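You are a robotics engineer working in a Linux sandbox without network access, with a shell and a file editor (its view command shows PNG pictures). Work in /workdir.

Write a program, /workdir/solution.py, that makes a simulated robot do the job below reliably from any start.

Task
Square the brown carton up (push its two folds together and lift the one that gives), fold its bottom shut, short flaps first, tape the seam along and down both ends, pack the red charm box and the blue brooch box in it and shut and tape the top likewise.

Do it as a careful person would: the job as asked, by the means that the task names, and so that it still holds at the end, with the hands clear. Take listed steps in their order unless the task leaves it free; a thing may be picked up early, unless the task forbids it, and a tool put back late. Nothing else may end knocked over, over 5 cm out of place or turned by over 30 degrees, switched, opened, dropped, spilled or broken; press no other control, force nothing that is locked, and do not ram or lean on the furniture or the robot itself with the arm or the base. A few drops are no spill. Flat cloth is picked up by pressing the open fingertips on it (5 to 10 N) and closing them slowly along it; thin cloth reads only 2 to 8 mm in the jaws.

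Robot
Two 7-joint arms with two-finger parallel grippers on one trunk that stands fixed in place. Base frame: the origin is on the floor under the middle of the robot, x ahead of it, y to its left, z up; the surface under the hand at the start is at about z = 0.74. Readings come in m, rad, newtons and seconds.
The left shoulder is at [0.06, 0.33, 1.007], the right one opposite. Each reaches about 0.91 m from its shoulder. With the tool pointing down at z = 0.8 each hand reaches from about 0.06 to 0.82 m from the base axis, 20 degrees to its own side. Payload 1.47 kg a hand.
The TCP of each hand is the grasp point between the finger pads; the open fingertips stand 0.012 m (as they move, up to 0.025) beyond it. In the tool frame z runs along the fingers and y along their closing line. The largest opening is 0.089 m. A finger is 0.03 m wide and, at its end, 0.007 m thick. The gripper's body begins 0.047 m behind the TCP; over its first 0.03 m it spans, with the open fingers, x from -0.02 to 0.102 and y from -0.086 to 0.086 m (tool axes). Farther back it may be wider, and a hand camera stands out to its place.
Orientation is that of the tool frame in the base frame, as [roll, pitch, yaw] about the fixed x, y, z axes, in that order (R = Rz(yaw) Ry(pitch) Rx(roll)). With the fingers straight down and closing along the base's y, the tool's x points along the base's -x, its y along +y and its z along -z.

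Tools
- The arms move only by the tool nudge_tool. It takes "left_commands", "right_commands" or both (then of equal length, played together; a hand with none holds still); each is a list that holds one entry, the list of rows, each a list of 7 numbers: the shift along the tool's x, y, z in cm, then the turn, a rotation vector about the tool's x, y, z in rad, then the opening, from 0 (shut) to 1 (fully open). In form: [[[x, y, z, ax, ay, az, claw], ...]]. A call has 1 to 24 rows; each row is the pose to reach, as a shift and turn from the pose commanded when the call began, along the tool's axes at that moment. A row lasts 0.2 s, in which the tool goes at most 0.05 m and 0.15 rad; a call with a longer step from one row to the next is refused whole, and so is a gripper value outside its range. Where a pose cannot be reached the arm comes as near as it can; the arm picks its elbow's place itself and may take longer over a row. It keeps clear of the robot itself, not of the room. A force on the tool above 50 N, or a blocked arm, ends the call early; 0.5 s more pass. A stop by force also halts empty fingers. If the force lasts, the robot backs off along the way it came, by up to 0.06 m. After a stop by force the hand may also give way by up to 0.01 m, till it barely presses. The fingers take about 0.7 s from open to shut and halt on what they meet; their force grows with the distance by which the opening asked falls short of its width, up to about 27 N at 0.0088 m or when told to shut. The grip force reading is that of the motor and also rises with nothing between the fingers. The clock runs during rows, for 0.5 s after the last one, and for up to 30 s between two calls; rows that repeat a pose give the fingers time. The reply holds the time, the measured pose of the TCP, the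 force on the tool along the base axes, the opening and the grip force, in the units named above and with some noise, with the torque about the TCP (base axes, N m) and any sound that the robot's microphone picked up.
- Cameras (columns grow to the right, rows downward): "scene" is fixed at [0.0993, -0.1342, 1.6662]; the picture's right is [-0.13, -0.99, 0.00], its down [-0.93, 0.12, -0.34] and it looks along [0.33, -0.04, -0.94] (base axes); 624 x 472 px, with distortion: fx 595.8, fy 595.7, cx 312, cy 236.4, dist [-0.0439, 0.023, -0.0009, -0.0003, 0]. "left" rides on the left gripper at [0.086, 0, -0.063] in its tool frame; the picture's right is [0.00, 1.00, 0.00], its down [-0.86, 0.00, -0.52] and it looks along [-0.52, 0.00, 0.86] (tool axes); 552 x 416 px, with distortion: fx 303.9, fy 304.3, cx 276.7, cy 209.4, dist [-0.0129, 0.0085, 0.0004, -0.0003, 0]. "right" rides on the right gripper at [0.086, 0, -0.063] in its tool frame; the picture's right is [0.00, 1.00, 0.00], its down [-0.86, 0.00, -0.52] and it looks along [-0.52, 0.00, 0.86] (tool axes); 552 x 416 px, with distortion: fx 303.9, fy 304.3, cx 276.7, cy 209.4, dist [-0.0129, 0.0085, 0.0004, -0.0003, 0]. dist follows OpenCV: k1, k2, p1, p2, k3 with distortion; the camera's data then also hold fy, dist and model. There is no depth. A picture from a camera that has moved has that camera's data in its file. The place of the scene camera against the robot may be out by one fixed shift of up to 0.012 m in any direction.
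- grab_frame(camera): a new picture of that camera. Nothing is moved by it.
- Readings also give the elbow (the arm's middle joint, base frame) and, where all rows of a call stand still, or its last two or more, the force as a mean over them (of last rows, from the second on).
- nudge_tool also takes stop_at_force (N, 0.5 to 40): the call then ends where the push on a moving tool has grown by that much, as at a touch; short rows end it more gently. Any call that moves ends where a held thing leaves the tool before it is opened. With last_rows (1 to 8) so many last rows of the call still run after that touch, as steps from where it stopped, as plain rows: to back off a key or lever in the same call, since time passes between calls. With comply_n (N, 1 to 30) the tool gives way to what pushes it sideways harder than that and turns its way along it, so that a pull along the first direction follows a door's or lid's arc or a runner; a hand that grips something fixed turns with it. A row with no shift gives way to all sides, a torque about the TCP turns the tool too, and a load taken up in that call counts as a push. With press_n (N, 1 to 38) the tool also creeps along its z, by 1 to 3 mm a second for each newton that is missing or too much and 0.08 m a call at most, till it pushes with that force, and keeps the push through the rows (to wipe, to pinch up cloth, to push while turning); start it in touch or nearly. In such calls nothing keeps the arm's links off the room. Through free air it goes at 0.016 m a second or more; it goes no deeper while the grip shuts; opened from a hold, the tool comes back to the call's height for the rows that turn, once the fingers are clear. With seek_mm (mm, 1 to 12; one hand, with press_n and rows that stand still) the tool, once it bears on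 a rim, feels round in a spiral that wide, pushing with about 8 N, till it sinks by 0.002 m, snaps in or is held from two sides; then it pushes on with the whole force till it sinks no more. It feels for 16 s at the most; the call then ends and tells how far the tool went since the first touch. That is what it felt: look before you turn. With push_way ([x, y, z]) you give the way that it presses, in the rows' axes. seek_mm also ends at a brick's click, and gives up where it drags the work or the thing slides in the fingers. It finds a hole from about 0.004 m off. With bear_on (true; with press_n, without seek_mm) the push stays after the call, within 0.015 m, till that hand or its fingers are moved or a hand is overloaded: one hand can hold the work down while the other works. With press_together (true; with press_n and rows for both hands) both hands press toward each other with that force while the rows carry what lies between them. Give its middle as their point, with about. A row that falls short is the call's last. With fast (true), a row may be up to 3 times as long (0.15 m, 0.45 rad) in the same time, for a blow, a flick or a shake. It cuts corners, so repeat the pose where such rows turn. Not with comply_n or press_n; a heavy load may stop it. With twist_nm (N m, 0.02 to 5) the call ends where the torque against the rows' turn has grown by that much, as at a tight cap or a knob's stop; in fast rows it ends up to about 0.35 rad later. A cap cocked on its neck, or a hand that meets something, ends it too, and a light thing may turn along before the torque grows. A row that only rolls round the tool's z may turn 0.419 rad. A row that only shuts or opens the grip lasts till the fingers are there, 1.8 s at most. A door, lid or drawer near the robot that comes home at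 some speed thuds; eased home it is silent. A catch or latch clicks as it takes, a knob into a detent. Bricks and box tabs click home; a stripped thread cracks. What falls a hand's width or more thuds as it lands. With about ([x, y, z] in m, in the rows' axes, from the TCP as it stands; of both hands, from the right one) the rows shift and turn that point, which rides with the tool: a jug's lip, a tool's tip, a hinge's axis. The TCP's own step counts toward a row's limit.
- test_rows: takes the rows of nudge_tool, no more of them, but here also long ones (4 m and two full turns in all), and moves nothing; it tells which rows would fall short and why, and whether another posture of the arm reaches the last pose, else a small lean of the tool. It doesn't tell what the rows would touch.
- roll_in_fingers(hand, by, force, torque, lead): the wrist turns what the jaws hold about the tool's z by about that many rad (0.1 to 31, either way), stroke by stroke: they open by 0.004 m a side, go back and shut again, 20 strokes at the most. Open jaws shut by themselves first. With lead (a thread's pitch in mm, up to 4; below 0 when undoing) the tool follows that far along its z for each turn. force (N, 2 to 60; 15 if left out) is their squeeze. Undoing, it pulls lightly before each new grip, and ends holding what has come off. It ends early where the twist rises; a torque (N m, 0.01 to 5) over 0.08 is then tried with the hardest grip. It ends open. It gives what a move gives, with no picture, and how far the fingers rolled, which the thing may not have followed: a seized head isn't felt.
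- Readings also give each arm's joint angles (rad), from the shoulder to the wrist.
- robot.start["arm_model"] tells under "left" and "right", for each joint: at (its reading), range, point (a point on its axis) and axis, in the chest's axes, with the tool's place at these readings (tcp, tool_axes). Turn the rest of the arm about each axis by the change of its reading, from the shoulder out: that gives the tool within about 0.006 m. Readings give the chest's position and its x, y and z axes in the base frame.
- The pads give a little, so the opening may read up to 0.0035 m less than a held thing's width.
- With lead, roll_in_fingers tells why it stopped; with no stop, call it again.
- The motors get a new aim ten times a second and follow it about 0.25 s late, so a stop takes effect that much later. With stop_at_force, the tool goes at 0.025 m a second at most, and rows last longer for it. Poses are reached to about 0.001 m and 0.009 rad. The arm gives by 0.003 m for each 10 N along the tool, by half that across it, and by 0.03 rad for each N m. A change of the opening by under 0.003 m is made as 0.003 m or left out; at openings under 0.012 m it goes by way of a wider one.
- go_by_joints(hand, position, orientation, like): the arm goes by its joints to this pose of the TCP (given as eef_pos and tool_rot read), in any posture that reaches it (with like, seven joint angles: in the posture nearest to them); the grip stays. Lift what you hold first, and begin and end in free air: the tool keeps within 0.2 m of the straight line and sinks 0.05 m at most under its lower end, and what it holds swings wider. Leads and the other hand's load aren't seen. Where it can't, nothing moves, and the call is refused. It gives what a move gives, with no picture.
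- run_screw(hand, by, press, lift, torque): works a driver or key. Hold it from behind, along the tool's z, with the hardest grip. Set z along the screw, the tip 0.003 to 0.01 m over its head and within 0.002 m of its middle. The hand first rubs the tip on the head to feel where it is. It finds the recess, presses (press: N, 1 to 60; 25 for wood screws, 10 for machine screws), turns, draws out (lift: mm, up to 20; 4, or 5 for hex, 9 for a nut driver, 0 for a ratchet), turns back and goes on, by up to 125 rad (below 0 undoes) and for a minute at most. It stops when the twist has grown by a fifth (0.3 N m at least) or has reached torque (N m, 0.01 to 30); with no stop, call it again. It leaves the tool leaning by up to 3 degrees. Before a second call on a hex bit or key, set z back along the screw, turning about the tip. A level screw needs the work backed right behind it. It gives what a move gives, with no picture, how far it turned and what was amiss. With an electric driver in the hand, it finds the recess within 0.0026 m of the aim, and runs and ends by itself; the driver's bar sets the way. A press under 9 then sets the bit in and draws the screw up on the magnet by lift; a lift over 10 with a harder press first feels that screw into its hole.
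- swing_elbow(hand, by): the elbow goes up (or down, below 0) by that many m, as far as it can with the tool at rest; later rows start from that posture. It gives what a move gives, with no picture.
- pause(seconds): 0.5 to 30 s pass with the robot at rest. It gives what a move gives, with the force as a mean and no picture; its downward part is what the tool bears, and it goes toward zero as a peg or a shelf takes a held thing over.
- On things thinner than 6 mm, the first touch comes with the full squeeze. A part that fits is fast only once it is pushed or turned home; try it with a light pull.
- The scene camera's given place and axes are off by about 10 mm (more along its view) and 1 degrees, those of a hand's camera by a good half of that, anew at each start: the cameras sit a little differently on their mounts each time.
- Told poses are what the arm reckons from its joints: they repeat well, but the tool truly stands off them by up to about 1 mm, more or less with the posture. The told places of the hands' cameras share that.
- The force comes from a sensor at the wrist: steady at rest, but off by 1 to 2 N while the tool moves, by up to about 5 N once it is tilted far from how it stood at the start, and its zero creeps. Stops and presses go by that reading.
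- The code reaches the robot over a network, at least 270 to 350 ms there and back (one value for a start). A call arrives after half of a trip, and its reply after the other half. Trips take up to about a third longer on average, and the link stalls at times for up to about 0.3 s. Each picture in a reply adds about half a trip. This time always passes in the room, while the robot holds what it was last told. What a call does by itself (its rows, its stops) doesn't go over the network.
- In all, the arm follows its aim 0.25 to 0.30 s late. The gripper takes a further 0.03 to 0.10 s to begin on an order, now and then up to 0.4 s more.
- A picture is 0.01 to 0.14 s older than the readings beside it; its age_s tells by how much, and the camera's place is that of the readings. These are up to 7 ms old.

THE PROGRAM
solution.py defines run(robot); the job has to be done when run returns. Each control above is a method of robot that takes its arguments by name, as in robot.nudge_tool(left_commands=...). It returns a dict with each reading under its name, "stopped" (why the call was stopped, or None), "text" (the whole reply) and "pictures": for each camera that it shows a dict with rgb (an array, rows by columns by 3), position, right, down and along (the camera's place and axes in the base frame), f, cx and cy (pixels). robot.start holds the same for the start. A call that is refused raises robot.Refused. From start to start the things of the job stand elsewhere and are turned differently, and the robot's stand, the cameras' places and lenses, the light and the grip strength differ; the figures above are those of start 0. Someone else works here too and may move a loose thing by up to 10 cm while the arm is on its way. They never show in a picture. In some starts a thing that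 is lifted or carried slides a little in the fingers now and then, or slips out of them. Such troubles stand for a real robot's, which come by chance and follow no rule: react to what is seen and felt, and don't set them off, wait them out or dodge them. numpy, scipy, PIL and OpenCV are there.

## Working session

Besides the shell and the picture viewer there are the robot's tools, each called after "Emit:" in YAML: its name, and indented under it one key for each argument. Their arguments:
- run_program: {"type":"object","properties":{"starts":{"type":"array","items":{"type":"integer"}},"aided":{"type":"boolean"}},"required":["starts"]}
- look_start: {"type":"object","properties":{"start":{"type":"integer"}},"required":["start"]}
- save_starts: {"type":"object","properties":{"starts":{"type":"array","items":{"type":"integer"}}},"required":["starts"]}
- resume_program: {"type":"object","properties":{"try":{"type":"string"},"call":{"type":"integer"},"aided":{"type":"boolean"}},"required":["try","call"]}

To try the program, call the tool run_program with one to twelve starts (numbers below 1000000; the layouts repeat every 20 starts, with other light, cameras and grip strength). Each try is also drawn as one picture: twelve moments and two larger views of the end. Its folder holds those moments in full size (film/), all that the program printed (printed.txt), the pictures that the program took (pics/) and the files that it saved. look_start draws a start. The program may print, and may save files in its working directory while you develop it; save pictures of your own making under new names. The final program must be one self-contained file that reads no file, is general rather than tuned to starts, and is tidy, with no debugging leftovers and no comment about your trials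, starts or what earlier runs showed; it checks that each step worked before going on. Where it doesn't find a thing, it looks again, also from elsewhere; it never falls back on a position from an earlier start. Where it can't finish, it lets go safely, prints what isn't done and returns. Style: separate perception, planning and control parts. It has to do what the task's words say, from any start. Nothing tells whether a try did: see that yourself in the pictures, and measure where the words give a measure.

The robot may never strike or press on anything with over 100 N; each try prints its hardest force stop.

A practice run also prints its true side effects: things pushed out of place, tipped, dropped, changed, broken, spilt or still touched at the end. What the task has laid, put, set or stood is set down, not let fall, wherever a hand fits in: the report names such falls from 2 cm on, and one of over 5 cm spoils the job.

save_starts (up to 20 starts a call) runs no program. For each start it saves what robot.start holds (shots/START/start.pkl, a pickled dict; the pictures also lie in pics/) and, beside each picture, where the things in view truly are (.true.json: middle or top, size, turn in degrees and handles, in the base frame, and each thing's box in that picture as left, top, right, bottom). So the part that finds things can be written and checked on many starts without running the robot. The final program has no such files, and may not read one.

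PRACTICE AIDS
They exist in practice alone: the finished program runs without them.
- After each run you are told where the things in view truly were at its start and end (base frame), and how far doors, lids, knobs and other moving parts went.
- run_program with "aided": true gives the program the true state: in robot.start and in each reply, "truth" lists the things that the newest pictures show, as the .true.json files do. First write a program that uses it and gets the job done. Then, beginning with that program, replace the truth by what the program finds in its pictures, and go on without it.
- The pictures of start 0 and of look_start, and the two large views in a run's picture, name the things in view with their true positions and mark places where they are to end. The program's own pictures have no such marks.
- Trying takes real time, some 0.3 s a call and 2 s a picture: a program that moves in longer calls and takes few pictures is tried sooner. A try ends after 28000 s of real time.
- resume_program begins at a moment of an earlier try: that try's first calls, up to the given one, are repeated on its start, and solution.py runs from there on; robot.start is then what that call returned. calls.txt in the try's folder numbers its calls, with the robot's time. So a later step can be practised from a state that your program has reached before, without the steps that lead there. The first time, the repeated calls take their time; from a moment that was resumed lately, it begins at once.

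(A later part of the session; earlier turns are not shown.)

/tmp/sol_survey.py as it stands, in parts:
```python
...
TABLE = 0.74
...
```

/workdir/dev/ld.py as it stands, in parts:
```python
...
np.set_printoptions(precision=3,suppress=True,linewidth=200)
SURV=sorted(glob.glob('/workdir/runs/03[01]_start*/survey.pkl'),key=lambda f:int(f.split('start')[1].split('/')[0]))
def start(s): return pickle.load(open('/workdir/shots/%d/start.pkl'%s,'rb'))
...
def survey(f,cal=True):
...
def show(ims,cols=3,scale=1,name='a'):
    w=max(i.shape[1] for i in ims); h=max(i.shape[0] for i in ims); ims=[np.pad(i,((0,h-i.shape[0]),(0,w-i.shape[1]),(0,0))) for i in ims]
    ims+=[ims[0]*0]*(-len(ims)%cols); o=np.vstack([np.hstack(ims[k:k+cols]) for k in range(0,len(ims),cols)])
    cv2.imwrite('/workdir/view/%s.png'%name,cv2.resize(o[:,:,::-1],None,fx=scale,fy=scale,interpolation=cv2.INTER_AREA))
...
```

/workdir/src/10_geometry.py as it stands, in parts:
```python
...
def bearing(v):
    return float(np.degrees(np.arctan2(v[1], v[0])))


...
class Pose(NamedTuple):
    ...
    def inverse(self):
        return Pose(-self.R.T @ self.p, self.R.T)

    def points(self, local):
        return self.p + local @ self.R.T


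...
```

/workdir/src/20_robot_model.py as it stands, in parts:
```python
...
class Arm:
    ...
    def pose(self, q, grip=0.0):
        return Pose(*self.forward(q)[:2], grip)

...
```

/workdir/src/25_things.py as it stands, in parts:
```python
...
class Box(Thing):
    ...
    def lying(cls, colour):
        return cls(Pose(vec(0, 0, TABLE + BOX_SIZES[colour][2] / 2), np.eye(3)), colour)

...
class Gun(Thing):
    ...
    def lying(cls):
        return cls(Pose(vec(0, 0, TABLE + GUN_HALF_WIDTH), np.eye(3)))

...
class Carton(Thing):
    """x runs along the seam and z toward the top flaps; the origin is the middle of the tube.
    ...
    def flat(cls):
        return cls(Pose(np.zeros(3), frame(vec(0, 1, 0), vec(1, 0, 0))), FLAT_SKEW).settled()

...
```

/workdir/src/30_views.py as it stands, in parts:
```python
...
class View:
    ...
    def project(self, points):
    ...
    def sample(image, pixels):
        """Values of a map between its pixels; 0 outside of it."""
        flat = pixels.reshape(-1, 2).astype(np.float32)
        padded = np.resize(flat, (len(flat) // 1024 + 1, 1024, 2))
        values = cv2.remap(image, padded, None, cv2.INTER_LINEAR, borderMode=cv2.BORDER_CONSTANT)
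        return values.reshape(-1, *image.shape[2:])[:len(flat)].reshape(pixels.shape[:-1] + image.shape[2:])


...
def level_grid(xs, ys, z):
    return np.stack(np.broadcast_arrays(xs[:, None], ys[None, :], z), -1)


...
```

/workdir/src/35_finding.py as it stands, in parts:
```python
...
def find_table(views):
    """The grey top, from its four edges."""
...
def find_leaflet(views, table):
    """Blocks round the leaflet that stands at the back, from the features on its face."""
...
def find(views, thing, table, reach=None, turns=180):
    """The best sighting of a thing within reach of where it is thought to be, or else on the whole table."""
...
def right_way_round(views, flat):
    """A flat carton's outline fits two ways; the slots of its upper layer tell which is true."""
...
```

Emit:
run_program:
  starts: [6,8,9,11,12,13,14,15,17]
  aided: true

```text
start 6: the program ran to its end; ended at 71 s after 43 calls; force stops 0; side effects: none; picture: runs/032_start6/film.png
truly, at the start (base frame, m): brown carton middle [0.494, -0.018, 0.742], turned -98.0 degrees; red charm box middle [0.604, 0.224, 0.755], turned 6.0 degrees; brown carton inside top [0.45, -0.012, 0.818], turned -98.0 degrees; blue brooch box middle [0.35, 0.183, 0.757], turned -128.0 degrees; brown carton back wall middle [0.474, -0.167, 0.751], turned to 178.0 degrees (shut 90.0, open 0.0); brown carton back bottom flap middle [0.386, -0.155, 0.751], turned to 0.0 degrees (shut 90.0, open 0.0); brown carton back top flap middle [0.562, -0.178, 0.751], turned to 0.0 degrees (shut 90.0, open 0.0); brown carton front bottom flap middle [0.406, -0.006, 0.742], turned to 0.0 degrees (shut 90.0, open 0.0); brown carton left wall middle [0.498, 0.012, 0.748], turned to 2.0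 degrees (shut 90.0, open 0.0); brown carton left bottom flap middle [0.414, 0.023, 0.748], turned to 0.0 degrees (shut 90.0, open 0.0); brown carton front top flap middle [0.582, -0.03, 0.742], turned to 0.0 degrees (shut 90.0, open 0.0); red tape gun middle [0.499, -0.37, 0.769], turned 9.0 degrees; brown carton left top flap middle [0.582, 0.0, 0.748], turned to 0.0 degrees (shut 90.0, open 0.0); carton leaflet middle [0.784, -0.069, 0.873], turned -86.0 degrees
truly, at the end (base frame, m): brown carton middle [0.494, -0.018, 0.742], turned -98.0 degrees; red charm box middle [0.604, 0.224, 0.755], turned 6.0 degrees; brown carton inside top [0.45, -0.012, 0.818], turned -98.0 degrees; blue brooch box middle [0.35, 0.183, 0.757], turned -128.0 degrees; red tape gun middle [0.499, -0.37, 0.769], turned 9.0 degrees
truly, parts that move: brown carton back wall turns from 90 (shut) to 0 (open) degrees: 178 at the start, 178 to 178 on the way, 178 at the end; brown carton back bottom flap turns from 90 (shut) to 0 (open) degrees: 0 at the start, 0 to 0 on the way, 0 at the end; brown carton back top flap turns from 90 (shut) to 0 (open) degrees: 0 at the start, 0 to 0 on the way, 0 at the end; brown carton front bottom flap turns from 90 (shut) to 0 (open) degrees: 0 at the start, 0 to 0 on the way, 0 at the end; brown carton left wall turns from 90 (shut) to 0 (open) degrees: 2 at the start, 2 to 2 on the way, 2 at the end; brown carton left bottom flap turns from 90 (shut) to 0 (open) degrees: 0 at the start, 0 to 0 on the way, 0 at the end; brown carton front top flap turns from 90 (shut) to 0 (open) degrees: 0 at the start, 0 to 0 on the way, 0 at the end; brown carton left top flap turns from 90 (shut) to 0 (open) degrees: 0 at the start, 0 to 0 on the way, 0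 at the end

start 8: the program ran to its end; ended at 71 s after 42 calls; force stops 0; side effects: none; picture: runs/032_start8/film.png
truly, at the start (base frame, m): brown carton middle [0.466, -0.007, 0.742], turned -120.0 degrees; red charm box middle [0.63, 0.189, 0.755], turned -105.0 degrees; brown carton inside top [0.428, 0.016, 0.818], turned -120.0 degrees; blue brooch box middle [0.429, 0.218, 0.757], turned -57.0 degrees; brown carton back wall middle [0.39, -0.136, 0.751], turned to 178.0 degrees (shut 90.0, open 0.0); brown carton left wall middle [0.482, 0.019, 0.748], turned to 2.0 degrees (shut 90.0, open 0.0); brown carton back top flap middle [0.467, -0.181, 0.751], turned to 0.0 degrees (shut 90.0, open 0.0); brown carton front top flap middle [0.543, -0.052, 0.742], turned to 0.0 degrees (shut 90.0, open 0.0); brown carton left top flap middle [0.555, -0.024, 0.748], turned to 0.0 degrees (shut 90.0, open 0.0); brown carton back bottom flap middle [0.314, -0.091, 0.751], turned to 0.0 degrees (shut 90.0, open 0.0); brown carton front bottom flap middle [0.39, 0.038, 0.742], turned to 0.0 degrees (shut 90.0, open 0.0); brown carton left bottom flap middle [0.408, 0.062, 0.748], turned to 0.0 degrees (shut 90.0, open 0.0); carton leaflet middle [0.754, -0.138, 0.873], turned -90.0 degrees; red tape gun middle [0.451, -0.38, 0.769], turned 4.0 degrees
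truly, at the end (base frame, m): red charm box middle [0.63, 0.189, 0.755], turned -105.0 degrees; brown carton inside top [0.428, 0.016, 0.818], turned -120.0 degrees; blue brooch box middle [0.429, 0.218, 0.757], turned -57.0 degrees; red tape gun middle [0.451, -0.38, 0.769], turned 4.0 degrees
truly, parts that move: brown carton back wall turns from 90 (shut) to 0 (open) degrees: 178 at the start, 178 to 178 on the way, 178 at the end; brown carton left wall turns from 90 (shut) to 0 (open) degrees: 2 at the start, 2 to 2 on the way, 2 at the end; brown carton back top flap turns from 90 (shut) to 0 (open) degrees: 0 at the start, 0 to 0 on the way, 0 at the end; brown carton front top flap turns from 90 (shut) to 0 (open) degrees: 0 at the start, 0 to 0 on the way, 0 at the end; brown carton left top flap turns from 90 (shut) to 0 (open) degrees: 0 at the start, 0 to 0 on the way, 0 at the end; brown carton back bottom flap turns from 90 (shut) to 0 (open) degrees: 0 at the start, 0 to 0 on the way, 0 at the end; brown carton front bottom flap turns from 90 (shut) to 0 (open) degrees: 0 at the start, 0 to 0 on the way, 0 at the end; brown carton left bottom flap turns from 90 (shut) to 0 (open) degrees: 0 at the start, 0 to 0 on the way, 0 at the end

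start 9: the program ran to its end; ended at 71 s after 43 calls; force stops 0; side effects: none; picture: runs/032_start9/film.png
truly, at the start (base frame, m): brown carton middle [0.436, -0.104, 0.742], turned -100.0 degrees; red charm box middle [0.484, 0.108, 0.755], turned -163.0 degrees; brown carton inside top [0.392, -0.096, 0.818], turned -100.0 degrees; blue brooch box middle [0.372, 0.112, 0.757], turned 60.0 degrees; brown carton back wall middle [0.409, -0.252, 0.751], turned to 178.0 degrees (shut 90.0, open 0.0); brown carton left wall middle [0.441, -0.075, 0.748], turned to 2.0 degrees (shut 90.0, open 0.0); brown carton left bottom flap middle [0.357, -0.06, 0.748], turned to 0.0 degrees (shut 90.0, open 0.0); brown carton back bottom flap middle [0.321, -0.236, 0.751], turned to 0.0 degrees (shut 90.0, open 0.0); brown carton back top flap middle [0.496, -0.268, 0.751], turned to 0.0 degrees (shut 90.0, open 0.0); brown carton left top flap middle [0.525, -0.09, 0.748], turned to 0.0 degrees (shut 90.0, open 0.0); brown carton front bottom flap middle [0.348, -0.089, 0.742], turned to 0.0 degrees (shut 90.0, open 0.0); brown carton front top flap middle [0.523, -0.12, 0.742], turned to 0.0 degrees (shut 90.0, open 0.0); red tape gun middle [0.502, -0.469, 0.769], turned 12.0 degrees; carton leaflet middle [0.764, -0.152, 0.873], turned -83.0 degrees
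truly, at the end (base frame, m): brown carton middle [0.436, -0.104, 0.742], turned -100.0 degrees; red charm box middle [0.484, 0.108, 0.755], turned -163.0 degrees; brown carton inside top [0.392, -0.096, 0.818], turned -100.0 degrees; blue brooch box middle [0.372, 0.112, 0.757], turned 60.0 degrees; red tape gun middle [0.502, -0.469, 0.769], turned 12.0 degrees
truly, parts that move: brown carton back wall turns from 90 (shut) to 0 (open) degrees: 178 at the start, 178 to 178 on the way, 178 at the end; brown carton left wall turns from 90 (shut) to 0 (open) degrees: 2 at the start, 2 to 2 on the way, 2 at the end; brown carton left bottom flap turns from 90 (shut) to 0 (open) degrees: 0 at the start, 0 to 0 on the way, 0 at the end; brown carton back bottom flap turns from 90 (shut) to 0 (open) degrees: 0 at the start, 0 to 0 on the way, 0 at the end; brown carton back top flap turns from 90 (shut) to 0 (open) degrees: 0 at the start, 0 to 0 on the way, 0 at the end; brown carton left top flap turns from 90 (shut) to 0 (open) degrees: 0 at the start, 0 to 0 on the way, 0 at the end; brown carton front bottom flap turns from 90 (shut) to 0 (open) degrees: 0 at the start, 0 to 0 on the way, 0 at the end; brown carton front top flap turns from 90 (shut) to 0 (open) degrees: 0 at the start, 0 to 0 on the way, 0 at the end

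start 11: the program ran to its end; ended at 74 s after 43 calls; force stops 0; side effects: none; picture: runs/032_start11/film.png
truly, at the start (base frame, m): brown carton middle [0.494, 0.012, 0.742], turned -84.0 degrees; red charm box middle [0.572, 0.202, 0.755], turned -132.0 degrees; brown carton inside top [0.45, 0.007, 0.818], turned -84.0 degrees; blue brooch box middle [0.422, 0.249, 0.757], turned -45.0 degrees; brown carton back bottom flap middle [0.422, -0.147, 0.751], turned to 0.0 degrees (shut 90.0, open 0.0); brown carton back wall middle [0.51, -0.138, 0.751], turned to 178.0 degrees (shut 90.0, open 0.0); brown carton front bottom flap middle [0.406, 0.002, 0.742], turned to 0.0 degrees (shut 90.0, open 0.0); brown carton back top flap middle [0.598, -0.128, 0.751], turned to 0.0 degrees (shut 90.0, open 0.0); brown carton left bottom flap middle [0.407, 0.033, 0.748], turned to 0.0 degrees (shut 90.0, open 0.0); brown carton left wall middle [0.491, 0.041, 0.748], turned to 2.0 degrees (shut 90.0, open 0.0); brown carton front top flap middle [0.583, 0.021, 0.742], turned to 0.0 degrees (shut 90.0, open 0.0); brown carton left top flap middle [0.576, 0.05, 0.748], turned to 0.0 degrees (shut 90.0, open 0.0); red tape gun middle [0.566, -0.346, 0.769], turned 11.0 degrees; carton leaflet middle [0.839, -0.028, 0.873], turned -84.0 degrees
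truly, at the end (base frame, m): brown carton middle [0.494, 0.012, 0.742], turned -84.0 degrees; red charm box middle [0.572, 0.202, 0.755], turned -132.0 degrees; brown carton inside top [0.45, 0.007, 0.818], turned -84.0 degrees; blue brooch box middle [0.422, 0.249, 0.757], turned -45.0 degrees
truly, parts that move: brown carton back bottom flap turns from 90 (shut) to 0 (open) degrees: 0 at the start, 0 to 0 on the way, 0 at the end; brown carton back wall turns from 90 (shut) to 0 (open) degrees: 178 at the start, 178 to 178 on the way, 178 at the end; brown carton front bottom flap turns from 90 (shut) to 0 (open) degrees: 0 at the start, 0 to 0 on the way, 0 at the end; brown carton back top flap turns from 90 (shut) to 0 (open) degrees: 0 at the start, 0 to 0 on the way, 0 at the end; brown carton left bottom flap turns from 90 (shut) to 0 (open) degrees: 0 at the start, 0 to 0 on the way, 0 at the end; brown carton left wall turns from 90 (shut) to 0 (open) degrees: 2 at the start, 2 to 2 on the way, 2 at the end; brown carton front top flap turns from 90 (shut) to 0 (open) degrees: 0 at the start, 0 to 0 on the way, 0 at the end; brown carton left top flap turns from 90 (shut) to 0 (open) degrees: 0 at the start, 0 to 0 on the way, 0 at the end

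start 12: the program ran to its end; ended at 72 s after 43 calls; force stops 0; side effects: none; picture: runs/032_start12/film.png
truly, at the start (base frame, m): brown carton middle [0.522, -0.129, 0.742], turned -114.0 degrees; red charm box middle [0.547, 0.11, 0.755], turned 18.0 degrees; brown carton inside top [0.481, -0.111, 0.818], turned -114.0 degrees; blue brooch box middle [0.37, 0.041, 0.757], turned 8.0 degrees; brown carton back wall middle [0.462, -0.266, 0.751], turned to 178.0 degrees (shut 90.0, open 0.0); brown carton back bottom flap middle [0.381, -0.231, 0.751], turned to 0.0 degrees (shut 90.0, open 0.0); brown carton back top flap middle [0.544, -0.302, 0.751], turned to 0.0 degrees (shut 90.0, open 0.0); red tape gun middle [0.454, -0.466, 0.769], turned -1.0 degrees; brown carton left bottom flap middle [0.456, -0.068, 0.748], turned to 0.0 degrees (shut 90.0, open 0.0); brown carton front bottom flap middle [0.441, -0.094, 0.742], turned to 0.0 degrees (shut 90.0, open 0.0); brown carton front top flap middle [0.604, -0.165, 0.742], turned to 0.0 degrees (shut 90.0, open 0.0); brown carton left wall middle [0.534, -0.102, 0.748], turned to 2.0 degrees (shut 90.0, open 0.0); brown carton left top flap middle [0.612, -0.136, 0.748], turned to 0.0 degrees (shut 90.0, open 0.0); carton leaflet middle [0.76, -0.229, 0.873], turned -97.0 degrees
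truly, at the end (base frame, m): brown carton middle [0.522, -0.129, 0.742], turned -114.0 degrees; red charm box middle [0.547, 0.11, 0.755], turned 18.0 degrees; brown carton inside top [0.481, -0.111, 0.818], turned -114.0 degrees; blue brooch box middle [0.37, 0.041, 0.757], turned 8.0 degrees; red tape gun middle [0.454, -0.466, 0.769], turned -1.0 degrees
truly, parts that move: brown carton back wall turns from 90 (shut) to 0 (open) degrees: 178 at the start, 178 to 178 on the way, 178 at the end; brown carton back bottom flap turns from 90 (shut) to 0 (open) degrees: 0 at the start, 0 to 0 on the way, 0 at the end; brown carton back top flap turns from 90 (shut) to 0 (open) degrees: 0 at the start, 0 to 0 on the way, 0 at the end; brown carton left bottom flap turns from 90 (shut) to 0 (open) degrees: 0 at the start, 0 to 0 on the way, 0 at the end; brown carton front bottom flap turns from 90 (shut) to 0 (open) degrees: 0 at the start, 0 to 0 on the way, 0 at the end; brown carton front top flap turns from 90 (shut) to 0 (open) degrees: 0 at the start, 0 to 0 on the way, 0 at the end; brown carton left wall turns from 90 (shut) to 0 (open) degrees: 2 at the start, 2 to 2 on the way, 2 at the end; brown carton left top flap turns from 90 (shut) to 0 (open) degrees: 0 at the start, 0 to 0 on the way, 0 at the end

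start 13: the program ran to its end; ended at 70 s after 42 calls; force stops 0; side effects: none; picture: runs/032_start13/film.png
truly, at the start (base frame, m): brown carton middle [0.456, -0.121, 0.742], turned -80.0 degrees; red charm box middle [0.556, 0.121, 0.755], turned 121.0 degrees; brown carton inside top [0.412, -0.129, 0.818], turned -80.0 degrees; blue brooch box middle [0.359, 0.096, 0.757], turned 169.0 degrees; brown carton back bottom flap middle [0.395, -0.285, 0.751], turned to 0.0 degrees (shut 90.0, open 0.0); brown carton back wall middle [0.482, -0.269, 0.751], turned to 178.0 degrees (shut 90.0, open 0.0); brown carton back top flap middle [0.57, -0.253, 0.751], turned to 0.0 degrees (shut 90.0, open 0.0); red tape gun middle [0.468, -0.461, 0.769], turned 3.0 degrees; brown carton left top flap middle [0.534, -0.077, 0.748], turned to 0.0 degrees (shut 90.0, open 0.0); brown carton front bottom flap middle [0.368, -0.137, 0.742], turned to 0.0 degrees (shut 90.0, open 0.0); brown carton left wall middle [0.45, -0.092, 0.748], turned to 2.0 degrees (shut 90.0, open 0.0); brown carton left bottom flap middle [0.367, -0.107, 0.748], turned to 0.0 degrees (shut 90.0, open 0.0); brown carton front top flap middle [0.543, -0.106, 0.742], turned to 0.0 degrees (shut 90.0, open 0.0); carton leaflet middle [0.752, -0.096, 0.873], turned -88.0 degrees
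truly, at the end (base frame, m): brown carton middle [0.456, -0.121, 0.742], turned -80.0 degrees; red charm box middle [0.556, 0.121, 0.755], turned 121.0 degrees; brown carton inside top [0.412, -0.129, 0.818], turned -80.0 degrees; blue brooch box middle [0.359, 0.096, 0.757], turned 169.0 degrees; red tape gun middle [0.468, -0.461, 0.769], turned 3.0 degrees; brown carton right bottom flap middle [0.404, -0.314, 0.744], turned to -0.0 degrees (shut 90.0, open 0.0); brown carton back bottom flap middle [0.395, -0.285, 0.751], turned to 0.0 degrees (shut 90.0, open 0.0)
truly, parts that move: brown carton back bottom flap turns from 90 (shut) to 0 (open) degrees: 0 at the start, 0 to 0 on the way, 0 at the end; brown carton back wall turns from 90 (shut) to 0 (open) degrees: 178 at the start, 178 to 178 on the way, 178 at the end; brown carton back top flap turns from 90 (shut) to 0 (open) degrees: 0 at the start, 0 to 0 on the way, 0 at the end; brown carton left top flap turns from 90 (shut) to 0 (open) degrees: 0 at the start, 0 to 0 on the way, 0 at the end; brown carton front bottom flap turns from 90 (shut) to 0 (open) degrees: 0 at the start, 0 to 0 on the way, 0 at the end; brown carton left wall turns from 90 (shut) to 0 (open) degrees: 2 at the start, 2 to 2 on the way, 2 at the end; brown carton left bottom flap turns from 90 (shut) to 0 (open) degrees: 0 at the start, 0 to 0 on the way, 0 at the end; brown carton front top flap turns from 90 (shut) to 0 (open) degrees: 0 at the start, 0 to 0 on the way, 0 at the end

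start 14: the program ran to its end; ended at 72 s after 43 calls; force stops 0; side effects: none; picture: runs/032_start14/film.png
truly, at the start (base frame, m): brown carton middle [0.512, -0.006, 0.742], turned -107.0 degrees; red charm box middle [0.601, 0.223, 0.755], turned -121.0 degrees; brown carton inside top [0.469, 0.007, 0.818], turned -107.0 degrees; blue brooch box middle [0.453, 0.224, 0.757], turned 80.0 degrees; brown carton back wall middle [0.468, -0.15, 0.751], turned to 178.0 degrees (shut 90.0, open 0.0); brown carton back bottom flap middle [0.383, -0.124, 0.751], turned to 0.0 degrees (shut 90.0, open 0.0); brown carton back top flap middle [0.553, -0.176, 0.751], turned to 0.0 degrees (shut 90.0, open 0.0); brown carton front bottom flap middle [0.427, 0.019, 0.742], turned to 0.0 degrees (shut 90.0, open 0.0); brown carton left wall middle [0.521, 0.022, 0.748], turned to 2.0 degrees (shut 90.0, open 0.0); brown carton left bottom flap middle [0.44, 0.047, 0.748], turned to 0.0 degrees (shut 90.0, open 0.0); red tape gun middle [0.529, -0.354, 0.769], turned 7.0 degrees; brown carton front top flap middle [0.597, -0.032, 0.742], turned to 0.0 degrees (shut 90.0, open 0.0); brown carton left top flap middle [0.602, -0.002, 0.748], turned to 0.0 degrees (shut 90.0, open 0.0); carton leaflet middle [0.805, -0.022, 0.873], turned -90.0 degrees
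truly, at the end (base frame, m): red charm box middle [0.601, 0.223, 0.755], turned -121.0 degrees; brown carton inside top [0.469, 0.007, 0.818], turned -107.0 degrees; blue brooch box middle [0.453, 0.224, 0.757], turned 80.0 degrees
truly, parts that move: brown carton back wall turns from 90 (shut) to 0 (open) degrees: 178 at the start, 178 to 178 on the way, 178 at the end; brown carton back bottom flap turns from 90 (shut) to 0 (open) degrees: 0 at the start, 0 to 0 on the way, 0 at the end; brown carton back top flap turns from 90 (shut) to 0 (open) degrees: 0 at the start, 0 to 0 on the way, 0 at the end; brown carton front bottom flap turns from 90 (shut) to 0 (open) degrees: 0 at the start, 0 to 0 on the way, 0 at the end; brown carton left wall turns from 90 (shut) to 0 (open) degrees: 2 at the start, 2 to 2 on the way, 2 at the end; brown carton left bottom flap turns from 90 (shut) to 0 (open) degrees: 0 at the start, 0 to 0 on the way, 0 at the end; brown carton front top flap turns from 90 (shut) to 0 (open) degrees: 0 at the start, 0 to 0 on the way, 0 at the end; brown carton left top flap turns from 90 (shut) to 0 (open) degrees: 0 at the start, 0 to 0 on the way, 0 at the end

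start 15: the program ran to its end; ended at 73 s after 43 calls; force stops 0; side effects: none; picture: runs/032_start15/film.png
truly, at the start (base frame, m): brown carton middle [0.447, -0.182, 0.742], turned -95.0 degrees; red charm box middle [0.649, 0.037, 0.755], turned -127.0 degrees; brown carton inside top [0.403, -0.179, 0.818], turned -95.0 degrees; blue brooch box middle [0.405, 0.05, 0.757], turned 0.0 degrees; brown carton back wall middle [0.435, -0.332, 0.751], turned to 178.0 degrees (shut 90.0, open 0.0); brown carton back bottom flap middle [0.346, -0.324, 0.751], turned to 0.0 degrees (shut 90.0, open 0.0); brown carton left wall middle [0.45, -0.152, 0.748], turned to 2.0 degrees (shut 90.0, open 0.0); brown carton front bottom flap middle [0.359, -0.175, 0.742], turned to 0.0 degrees (shut 90.0, open 0.0); brown carton left bottom flap middle [0.365, -0.145, 0.748], turned to 0.0 degrees (shut 90.0, open 0.0); brown carton back top flap middle [0.523, -0.339, 0.751], turned to 0.0 degrees (shut 90.0, open 0.0); brown carton front top flap middle [0.536, -0.19, 0.742], turned to 0.0 degrees (shut 90.0, open 0.0); brown carton left top flap middle [0.535, -0.16, 0.748], turned to 0.0 degrees (shut 90.0, open 0.0); carton leaflet middle [0.757, -0.269, 0.873], turned -91.0 degrees; red tape gun middle [0.463, -0.548, 0.769], turned 4.0 degrees
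truly, at the end (base frame, m): brown carton middle [0.447, -0.182, 0.742], turned -95.0 degrees; red charm box middle [0.649, 0.037, 0.755], turned -127.0 degrees; brown carton inside top [0.403, -0.179, 0.818], turned -95.0 degrees; blue brooch box middle [0.405, 0.05, 0.757], turned 0.0 degrees; brown carton right bottom flap middle [0.347, -0.354, 0.744], turned to -0.0 degrees (shut 90.0, open 0.0); brown carton back bottom flap middle [0.346, -0.324, 0.751], turned to 0.0 degrees (shut 90.0, open 0.0); red tape gun middle [0.463, -0.548, 0.769], turned 4.0 degrees; brown carton right wall middle [0.432, -0.362, 0.744], turned to 2.0 degrees (shut 90.0, open 0.0); brown carton back wall middle [0.435, -0.332, 0.751], turned to 178.0 degrees (shut 90.0, open 0.0)
truly, parts that move: brown carton back wall turns from 90 (shut) to 0 (open) degrees: 178 at the start, 178 to 178 on the way, 178 at the end; brown carton back bottom flap turns from 90 (shut) to 0 (open) degrees: 0 at the start, 0 to 0 on the way, 0 at the end; brown carton left wall turns from 90 (shut) to 0 (open) degrees: 2 at the start, 2 to 2 on the way, 2 at the end; brown carton front bottom flap turns from 90 (shut) to 0 (open) degrees: 0 at the start, 0 to 0 on the way, 0 at the end; brown carton left bottom flap turns from 90 (shut) to 0 (open) degrees: 0 at the start, 0 to 0 on the way, 0 at the end; brown carton back top flap turns from 90 (shut) to 0 (open) degrees: 0 at the start, 0 to 0 on the way, 0 at the end; brown carton front top flap turns from 90 (shut) to 0 (open) degrees: 0 at the start, 0 to 0 on the way, 0 at the end; brown carton left top flap turns from 90 (shut) to 0 (open) degrees: 0 at the start, 0 to 0 on the way, 0 at the end

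start 17: the program ran to its end; ended at 70 s after 44 calls; force stops 0; side effects: none; picture: runs/032_start17/film.png
truly, at the start (base frame, m): brown carton middle [0.419, -0.04, 0.742], turned -88.0 degrees; red charm box middle [0.576, 0.195, 0.755], turned -24.0 degrees; brown carton inside top [0.374, -0.041, 0.818], turned -88.0 degrees; blue brooch box middle [0.42, 0.144, 0.757], turned 123.0 degrees; brown carton back wall middle [0.423, -0.189, 0.751], turned to 178.0 degrees (shut 90.0, open 0.0); brown carton back top flap middle [0.512, -0.187, 0.751], turned to 0.0 degrees (shut 90.0, open 0.0); brown carton back bottom flap middle [0.334, -0.192, 0.751], turned to 0.0 degrees (shut 90.0, open 0.0); brown carton left wall middle [0.418, -0.01, 0.748], turned to 2.0 degrees (shut 90.0, open 0.0); brown carton front top flap middle [0.507, -0.037, 0.742], turned to 0.0 degrees (shut 90.0, open 0.0); brown carton left top flap middle [0.503, -0.007, 0.748], turned to 0.0 degrees (shut 90.0, open 0.0); brown carton front bottom flap middle [0.33, -0.042, 0.742], turned to 0.0 degrees (shut 90.0, open 0.0); brown carton left bottom flap middle [0.333, -0.012, 0.748], turned to 0.0 degrees (shut 90.0, open 0.0); red tape gun middle [0.503, -0.403, 0.769], turned 0.0 degrees; carton leaflet middle [0.8, -0.066, 0.873], turned -93.0 degrees
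truly, at the end (base frame, m): brown carton middle [0.419, -0.04, 0.742], turned -88.0 degrees; red charm box middle [0.576, 0.195, 0.755], turned -24.0 degrees; brown carton inside top [0.374, -0.041, 0.818], turned -88.0 degrees; blue brooch box middle [0.42, 0.144, 0.757], turned 123.0 degrees; red tape gun middle [0.503, -0.403, 0.769], turned 0.0 degrees
truly, parts that move: brown carton back wall turns from 90 (shut) to 0 (open) degrees: 178 at the start, 178 to 178 on the way, 178 at the end; brown carton back top flap turns from 90 (shut) to 0 (open) degrees: 0 at the start, 0 to 0 on the way, 0 at the end; brown carton back bottom flap turns from 90 (shut) to 0 (open) degrees: 0 at the start, 0 to 0 on the way, 0 at the end; brown carton left wall turns from 90 (shut) to 0 (open) degrees: 2 at the start, 2 to 2 on the way, 2 at the end; brown carton front top flap turns from 90 (shut) to 0 (open) degrees: 0 at the start, 0 to 0 on the way, 0 at the end; brown carton left top flap turns from 90 (shut) to 0 (open) degrees: 0 at the start, 0 to 0 on the way, 0 at the end; brown carton front bottom flap turns from 90 (shut) to 0 (open) degrees: 0 at the start, 0 to 0 on the way, 0 at the end; brown carton left bottom flap turns from 90 (shut) to 0 (open) degrees: 0 at the start, 0 to 0 on the way, 0 at the end
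```

```bash
cd /workdir; sed -i 's#runs/03\[01\]_start#runs/03[012]_start#' dev/ld.py; cat > /tmp/t.py <<'E'
exec(open('/workdir/dev/ld.py').read())
W={}
for f in SURV:
    s,views,T=survey(f)
    tb=find_table(views); lf=find_leaflet(views,tb); o='%2d table %s %.0f'%(s,tb.pose.p[:2],bearing(tb.pose.R[:,0])); th={}
    o+=' leaf %s'%tb.pose.inverse().points(lf[1].centre-lf[1].axes[:,0]*0.1475)[:2]
    for t,n in((Carton.flat(),'brown carton'),(Box.lying('red'),'red charm box'),(Box.lying('blue'),'blue brooch box'),(Gun.lying(),'red tape gun')):
        r=find(views,t,tb)
        if n=='brown carton': r=right_way_round(views,r.thing)
        t=r.thing; th[t.name]=(t.pose.p,t.yaw); o+=' | %s %.0f s%.2f'%(tb.pose.inverse().points(t.pose.p)[:2].round(2),t.yaw,r.support)
    W[s]=((tuple(tb.pose),tb.depth,tb.width),[tuple(b) for b in lf],th); print(o,flush=True)
    if s==10:
        ims=[]
        xs,ys=np.arange(1.0,-0.2,-0.002),np.arange(1.0,-0.7,-0.002); g=tb.pose.points(level_grid(xs,ys,TABLE))
        for v in views:
            if v.camera=='scene' or v is views[-3]: ims.append(v.sample(v.rgb,v.project(g)))
        show(ims,2,0.8)
pickle.dump(W,open('/workdir/dev/worlds.pkl','wb'))
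E
time python3 /tmp/t.py
```

```text
 0 table [ 0.166 -0.641] -4 leaf [0.376 0.446] | [0.2  0.37] -109 s0.96 | [0.3  0.68] -97 s0.71 | [0.13 0.65] -87 s0.83 | [0.36 0.07] 3 s0.92
 1 table [ 0.455 -0.633] 6 leaf [0.398 0.502] | [0.17 0.43] -91 s0.98 | [0.27 0.72] -164 s0.61 | [0.12 0.72] 172 s0.71 | [0.36 0.07] 12 s0.90
 2 table [ 0.165 -0.585] -6 leaf [0.41  0.397] | [0.18 0.42] -71 s0.98 | [0.38 0.66] 175 s0.64 | [0.25 0.69] -42 s0.70 | [0.36 0.07] 1 s0.80
 3 table [ 0.321 -0.578] -6 leaf [0.416 0.391] | [0.18 0.39] -96 s0.97 | [0.25 0.61] 175 s0.67 | [0.22 0.73] -24 s0.62 | [0.36 0.07] 0 s0.86
 4 table [ 0.384 -0.474] 4 leaf [0.405 0.386] | [0.21 0.41] 13 s0.88 | [0.32 0.67] 172 s0.76 | [0.17 0.62] -51 s0.70 | [0.36 0.07] 10 s0.89
 5 table [ 0.353 -0.479] 1 leaf [0.419 0.372] | [0.22 0.44] -60 s0.98 | [0.29 0.71] -13 s0.65 | [0.09 0.68] -21 s0.80 | [0.36 0.07] 7 s0.88
 6 table [ 0.295 -0.493] 4 leaf [0.422 0.386] | [0.22 0.38] -98 s0.98 | [0.37 0.69] 95 s0.69 | [0.11 0.67] -38 s0.81 | [0.36 0.07] 11 s0.86
 7 table [ 0.35  -0.558] 2 leaf [0.344 0.425] | [0.19 0.37] -94 s0.97 | [0.21 0.69] -28 s0.73 | [0.08 0.64] -78 s0.80 | [0.36 0.07] 8 s0.92
 8 table [ 0.237 -0.484] -1 leaf [0.411 0.357] | [0.19 0.41] -120 s0.99 | [0.38 0.68] -14 s0.67 | [0.18 0.7 ] 33 s0.61 | [0.36 0.07] 5 s0.87
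 9 table [ 0.305 -0.597] 7 leaf [0.411 0.391] | [0.17 0.4 ] -101 s0.98 | [0.26 0.68] -74 s0.66 | [0.15 0.7 ] -30 s0.76 | [0.36 0.07] 12 s0.89
10 table [ 0.35  -0.581] 2 leaf [0.384 0.477] | [0.24 0.36] -85 s0.97 | [0.27 0.67] -29 s0.71 | [0.15 0.69] 82 s0.69 | [0.36 0.07] 7 s0.88
11 table [ 0.367 -0.474] 6 leaf [0.416 0.393] | [0.18 0.39] -84 s0.97 | [0.28 0.65] 138 s0.61 | [0.13 0.71] 45 s0.70 | [0.36 0.07] 12 s0.89
12 table [ 0.234 -0.547] -6 leaf [0.392 0.377] | [0.22 0.38] -114 s0.98 | [0.24 0.69] -73 s0.63 | [0.08 0.6 ] -83 s0.87 | [0.36 0.07] -0 s0.86
13 table [ 0.251 -0.559] -2 leaf [0.385 0.475] | [0.21 0.37] -80 s0.98 | [0.28 0.69] -149 s0.63 | [0.08 0.66] -102 s0.82 | [0.36 0.07] 4 s0.86
14 table [ 0.317 -0.462] 2 leaf [0.399 0.433] | [0.18 0.38] -107 s0.95 | [0.3  0.68] 148 s0.65 | [0.15 0.68] -10 s0.63 | [0.36 0.07] 8 s0.81
15 table [ 0.249 -0.649] -1 leaf [0.404 0.394] | [0.19 0.39] -95 s0.96 | [0.39 0.69] 143 s0.68 | [0.15 0.7 ] -90 s0.71 | [0.36 0.07] 5 s0.79
16 table [ 0.32 -0.56] 0 leaf [0.41  0.461] | [0.18 0.36] -79 s0.98 | [0.25 0.68] -13 s0.69 | [0.09 0.63] 121 s0.71 | [0.36 0.07] 6 s0.92
17 table [ 0.282 -0.494] -4 leaf [0.385 0.466] | [0.11 0.39] -88 s0.89 | [0.24 0.71] 66 s0.78 | [0.09 0.65] -147 s0.63 | [0.36 0.07] 2 s0.90
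18 table [ 0.326 -0.535] -6 leaf [0.421 0.39 ] | [0.18 0.39] -97 s0.99 | [0.31 0.64] -24 s0.71 | [0.16 0.66] -105 s0.56 | [0.36 0.07] -1 s0.91
19 table [ 0.222 -0.617] -6 leaf [0.407 0.413] | [0.19 0.36] -83 s0.94 | [0.22 0.64] -4 s0.75 | [0.08 0.65] -34 s0.84 | [0.36 0.07] 0 s0.83
real	2m48.975s
user	3m25.174s
sys	0m4.483s
```

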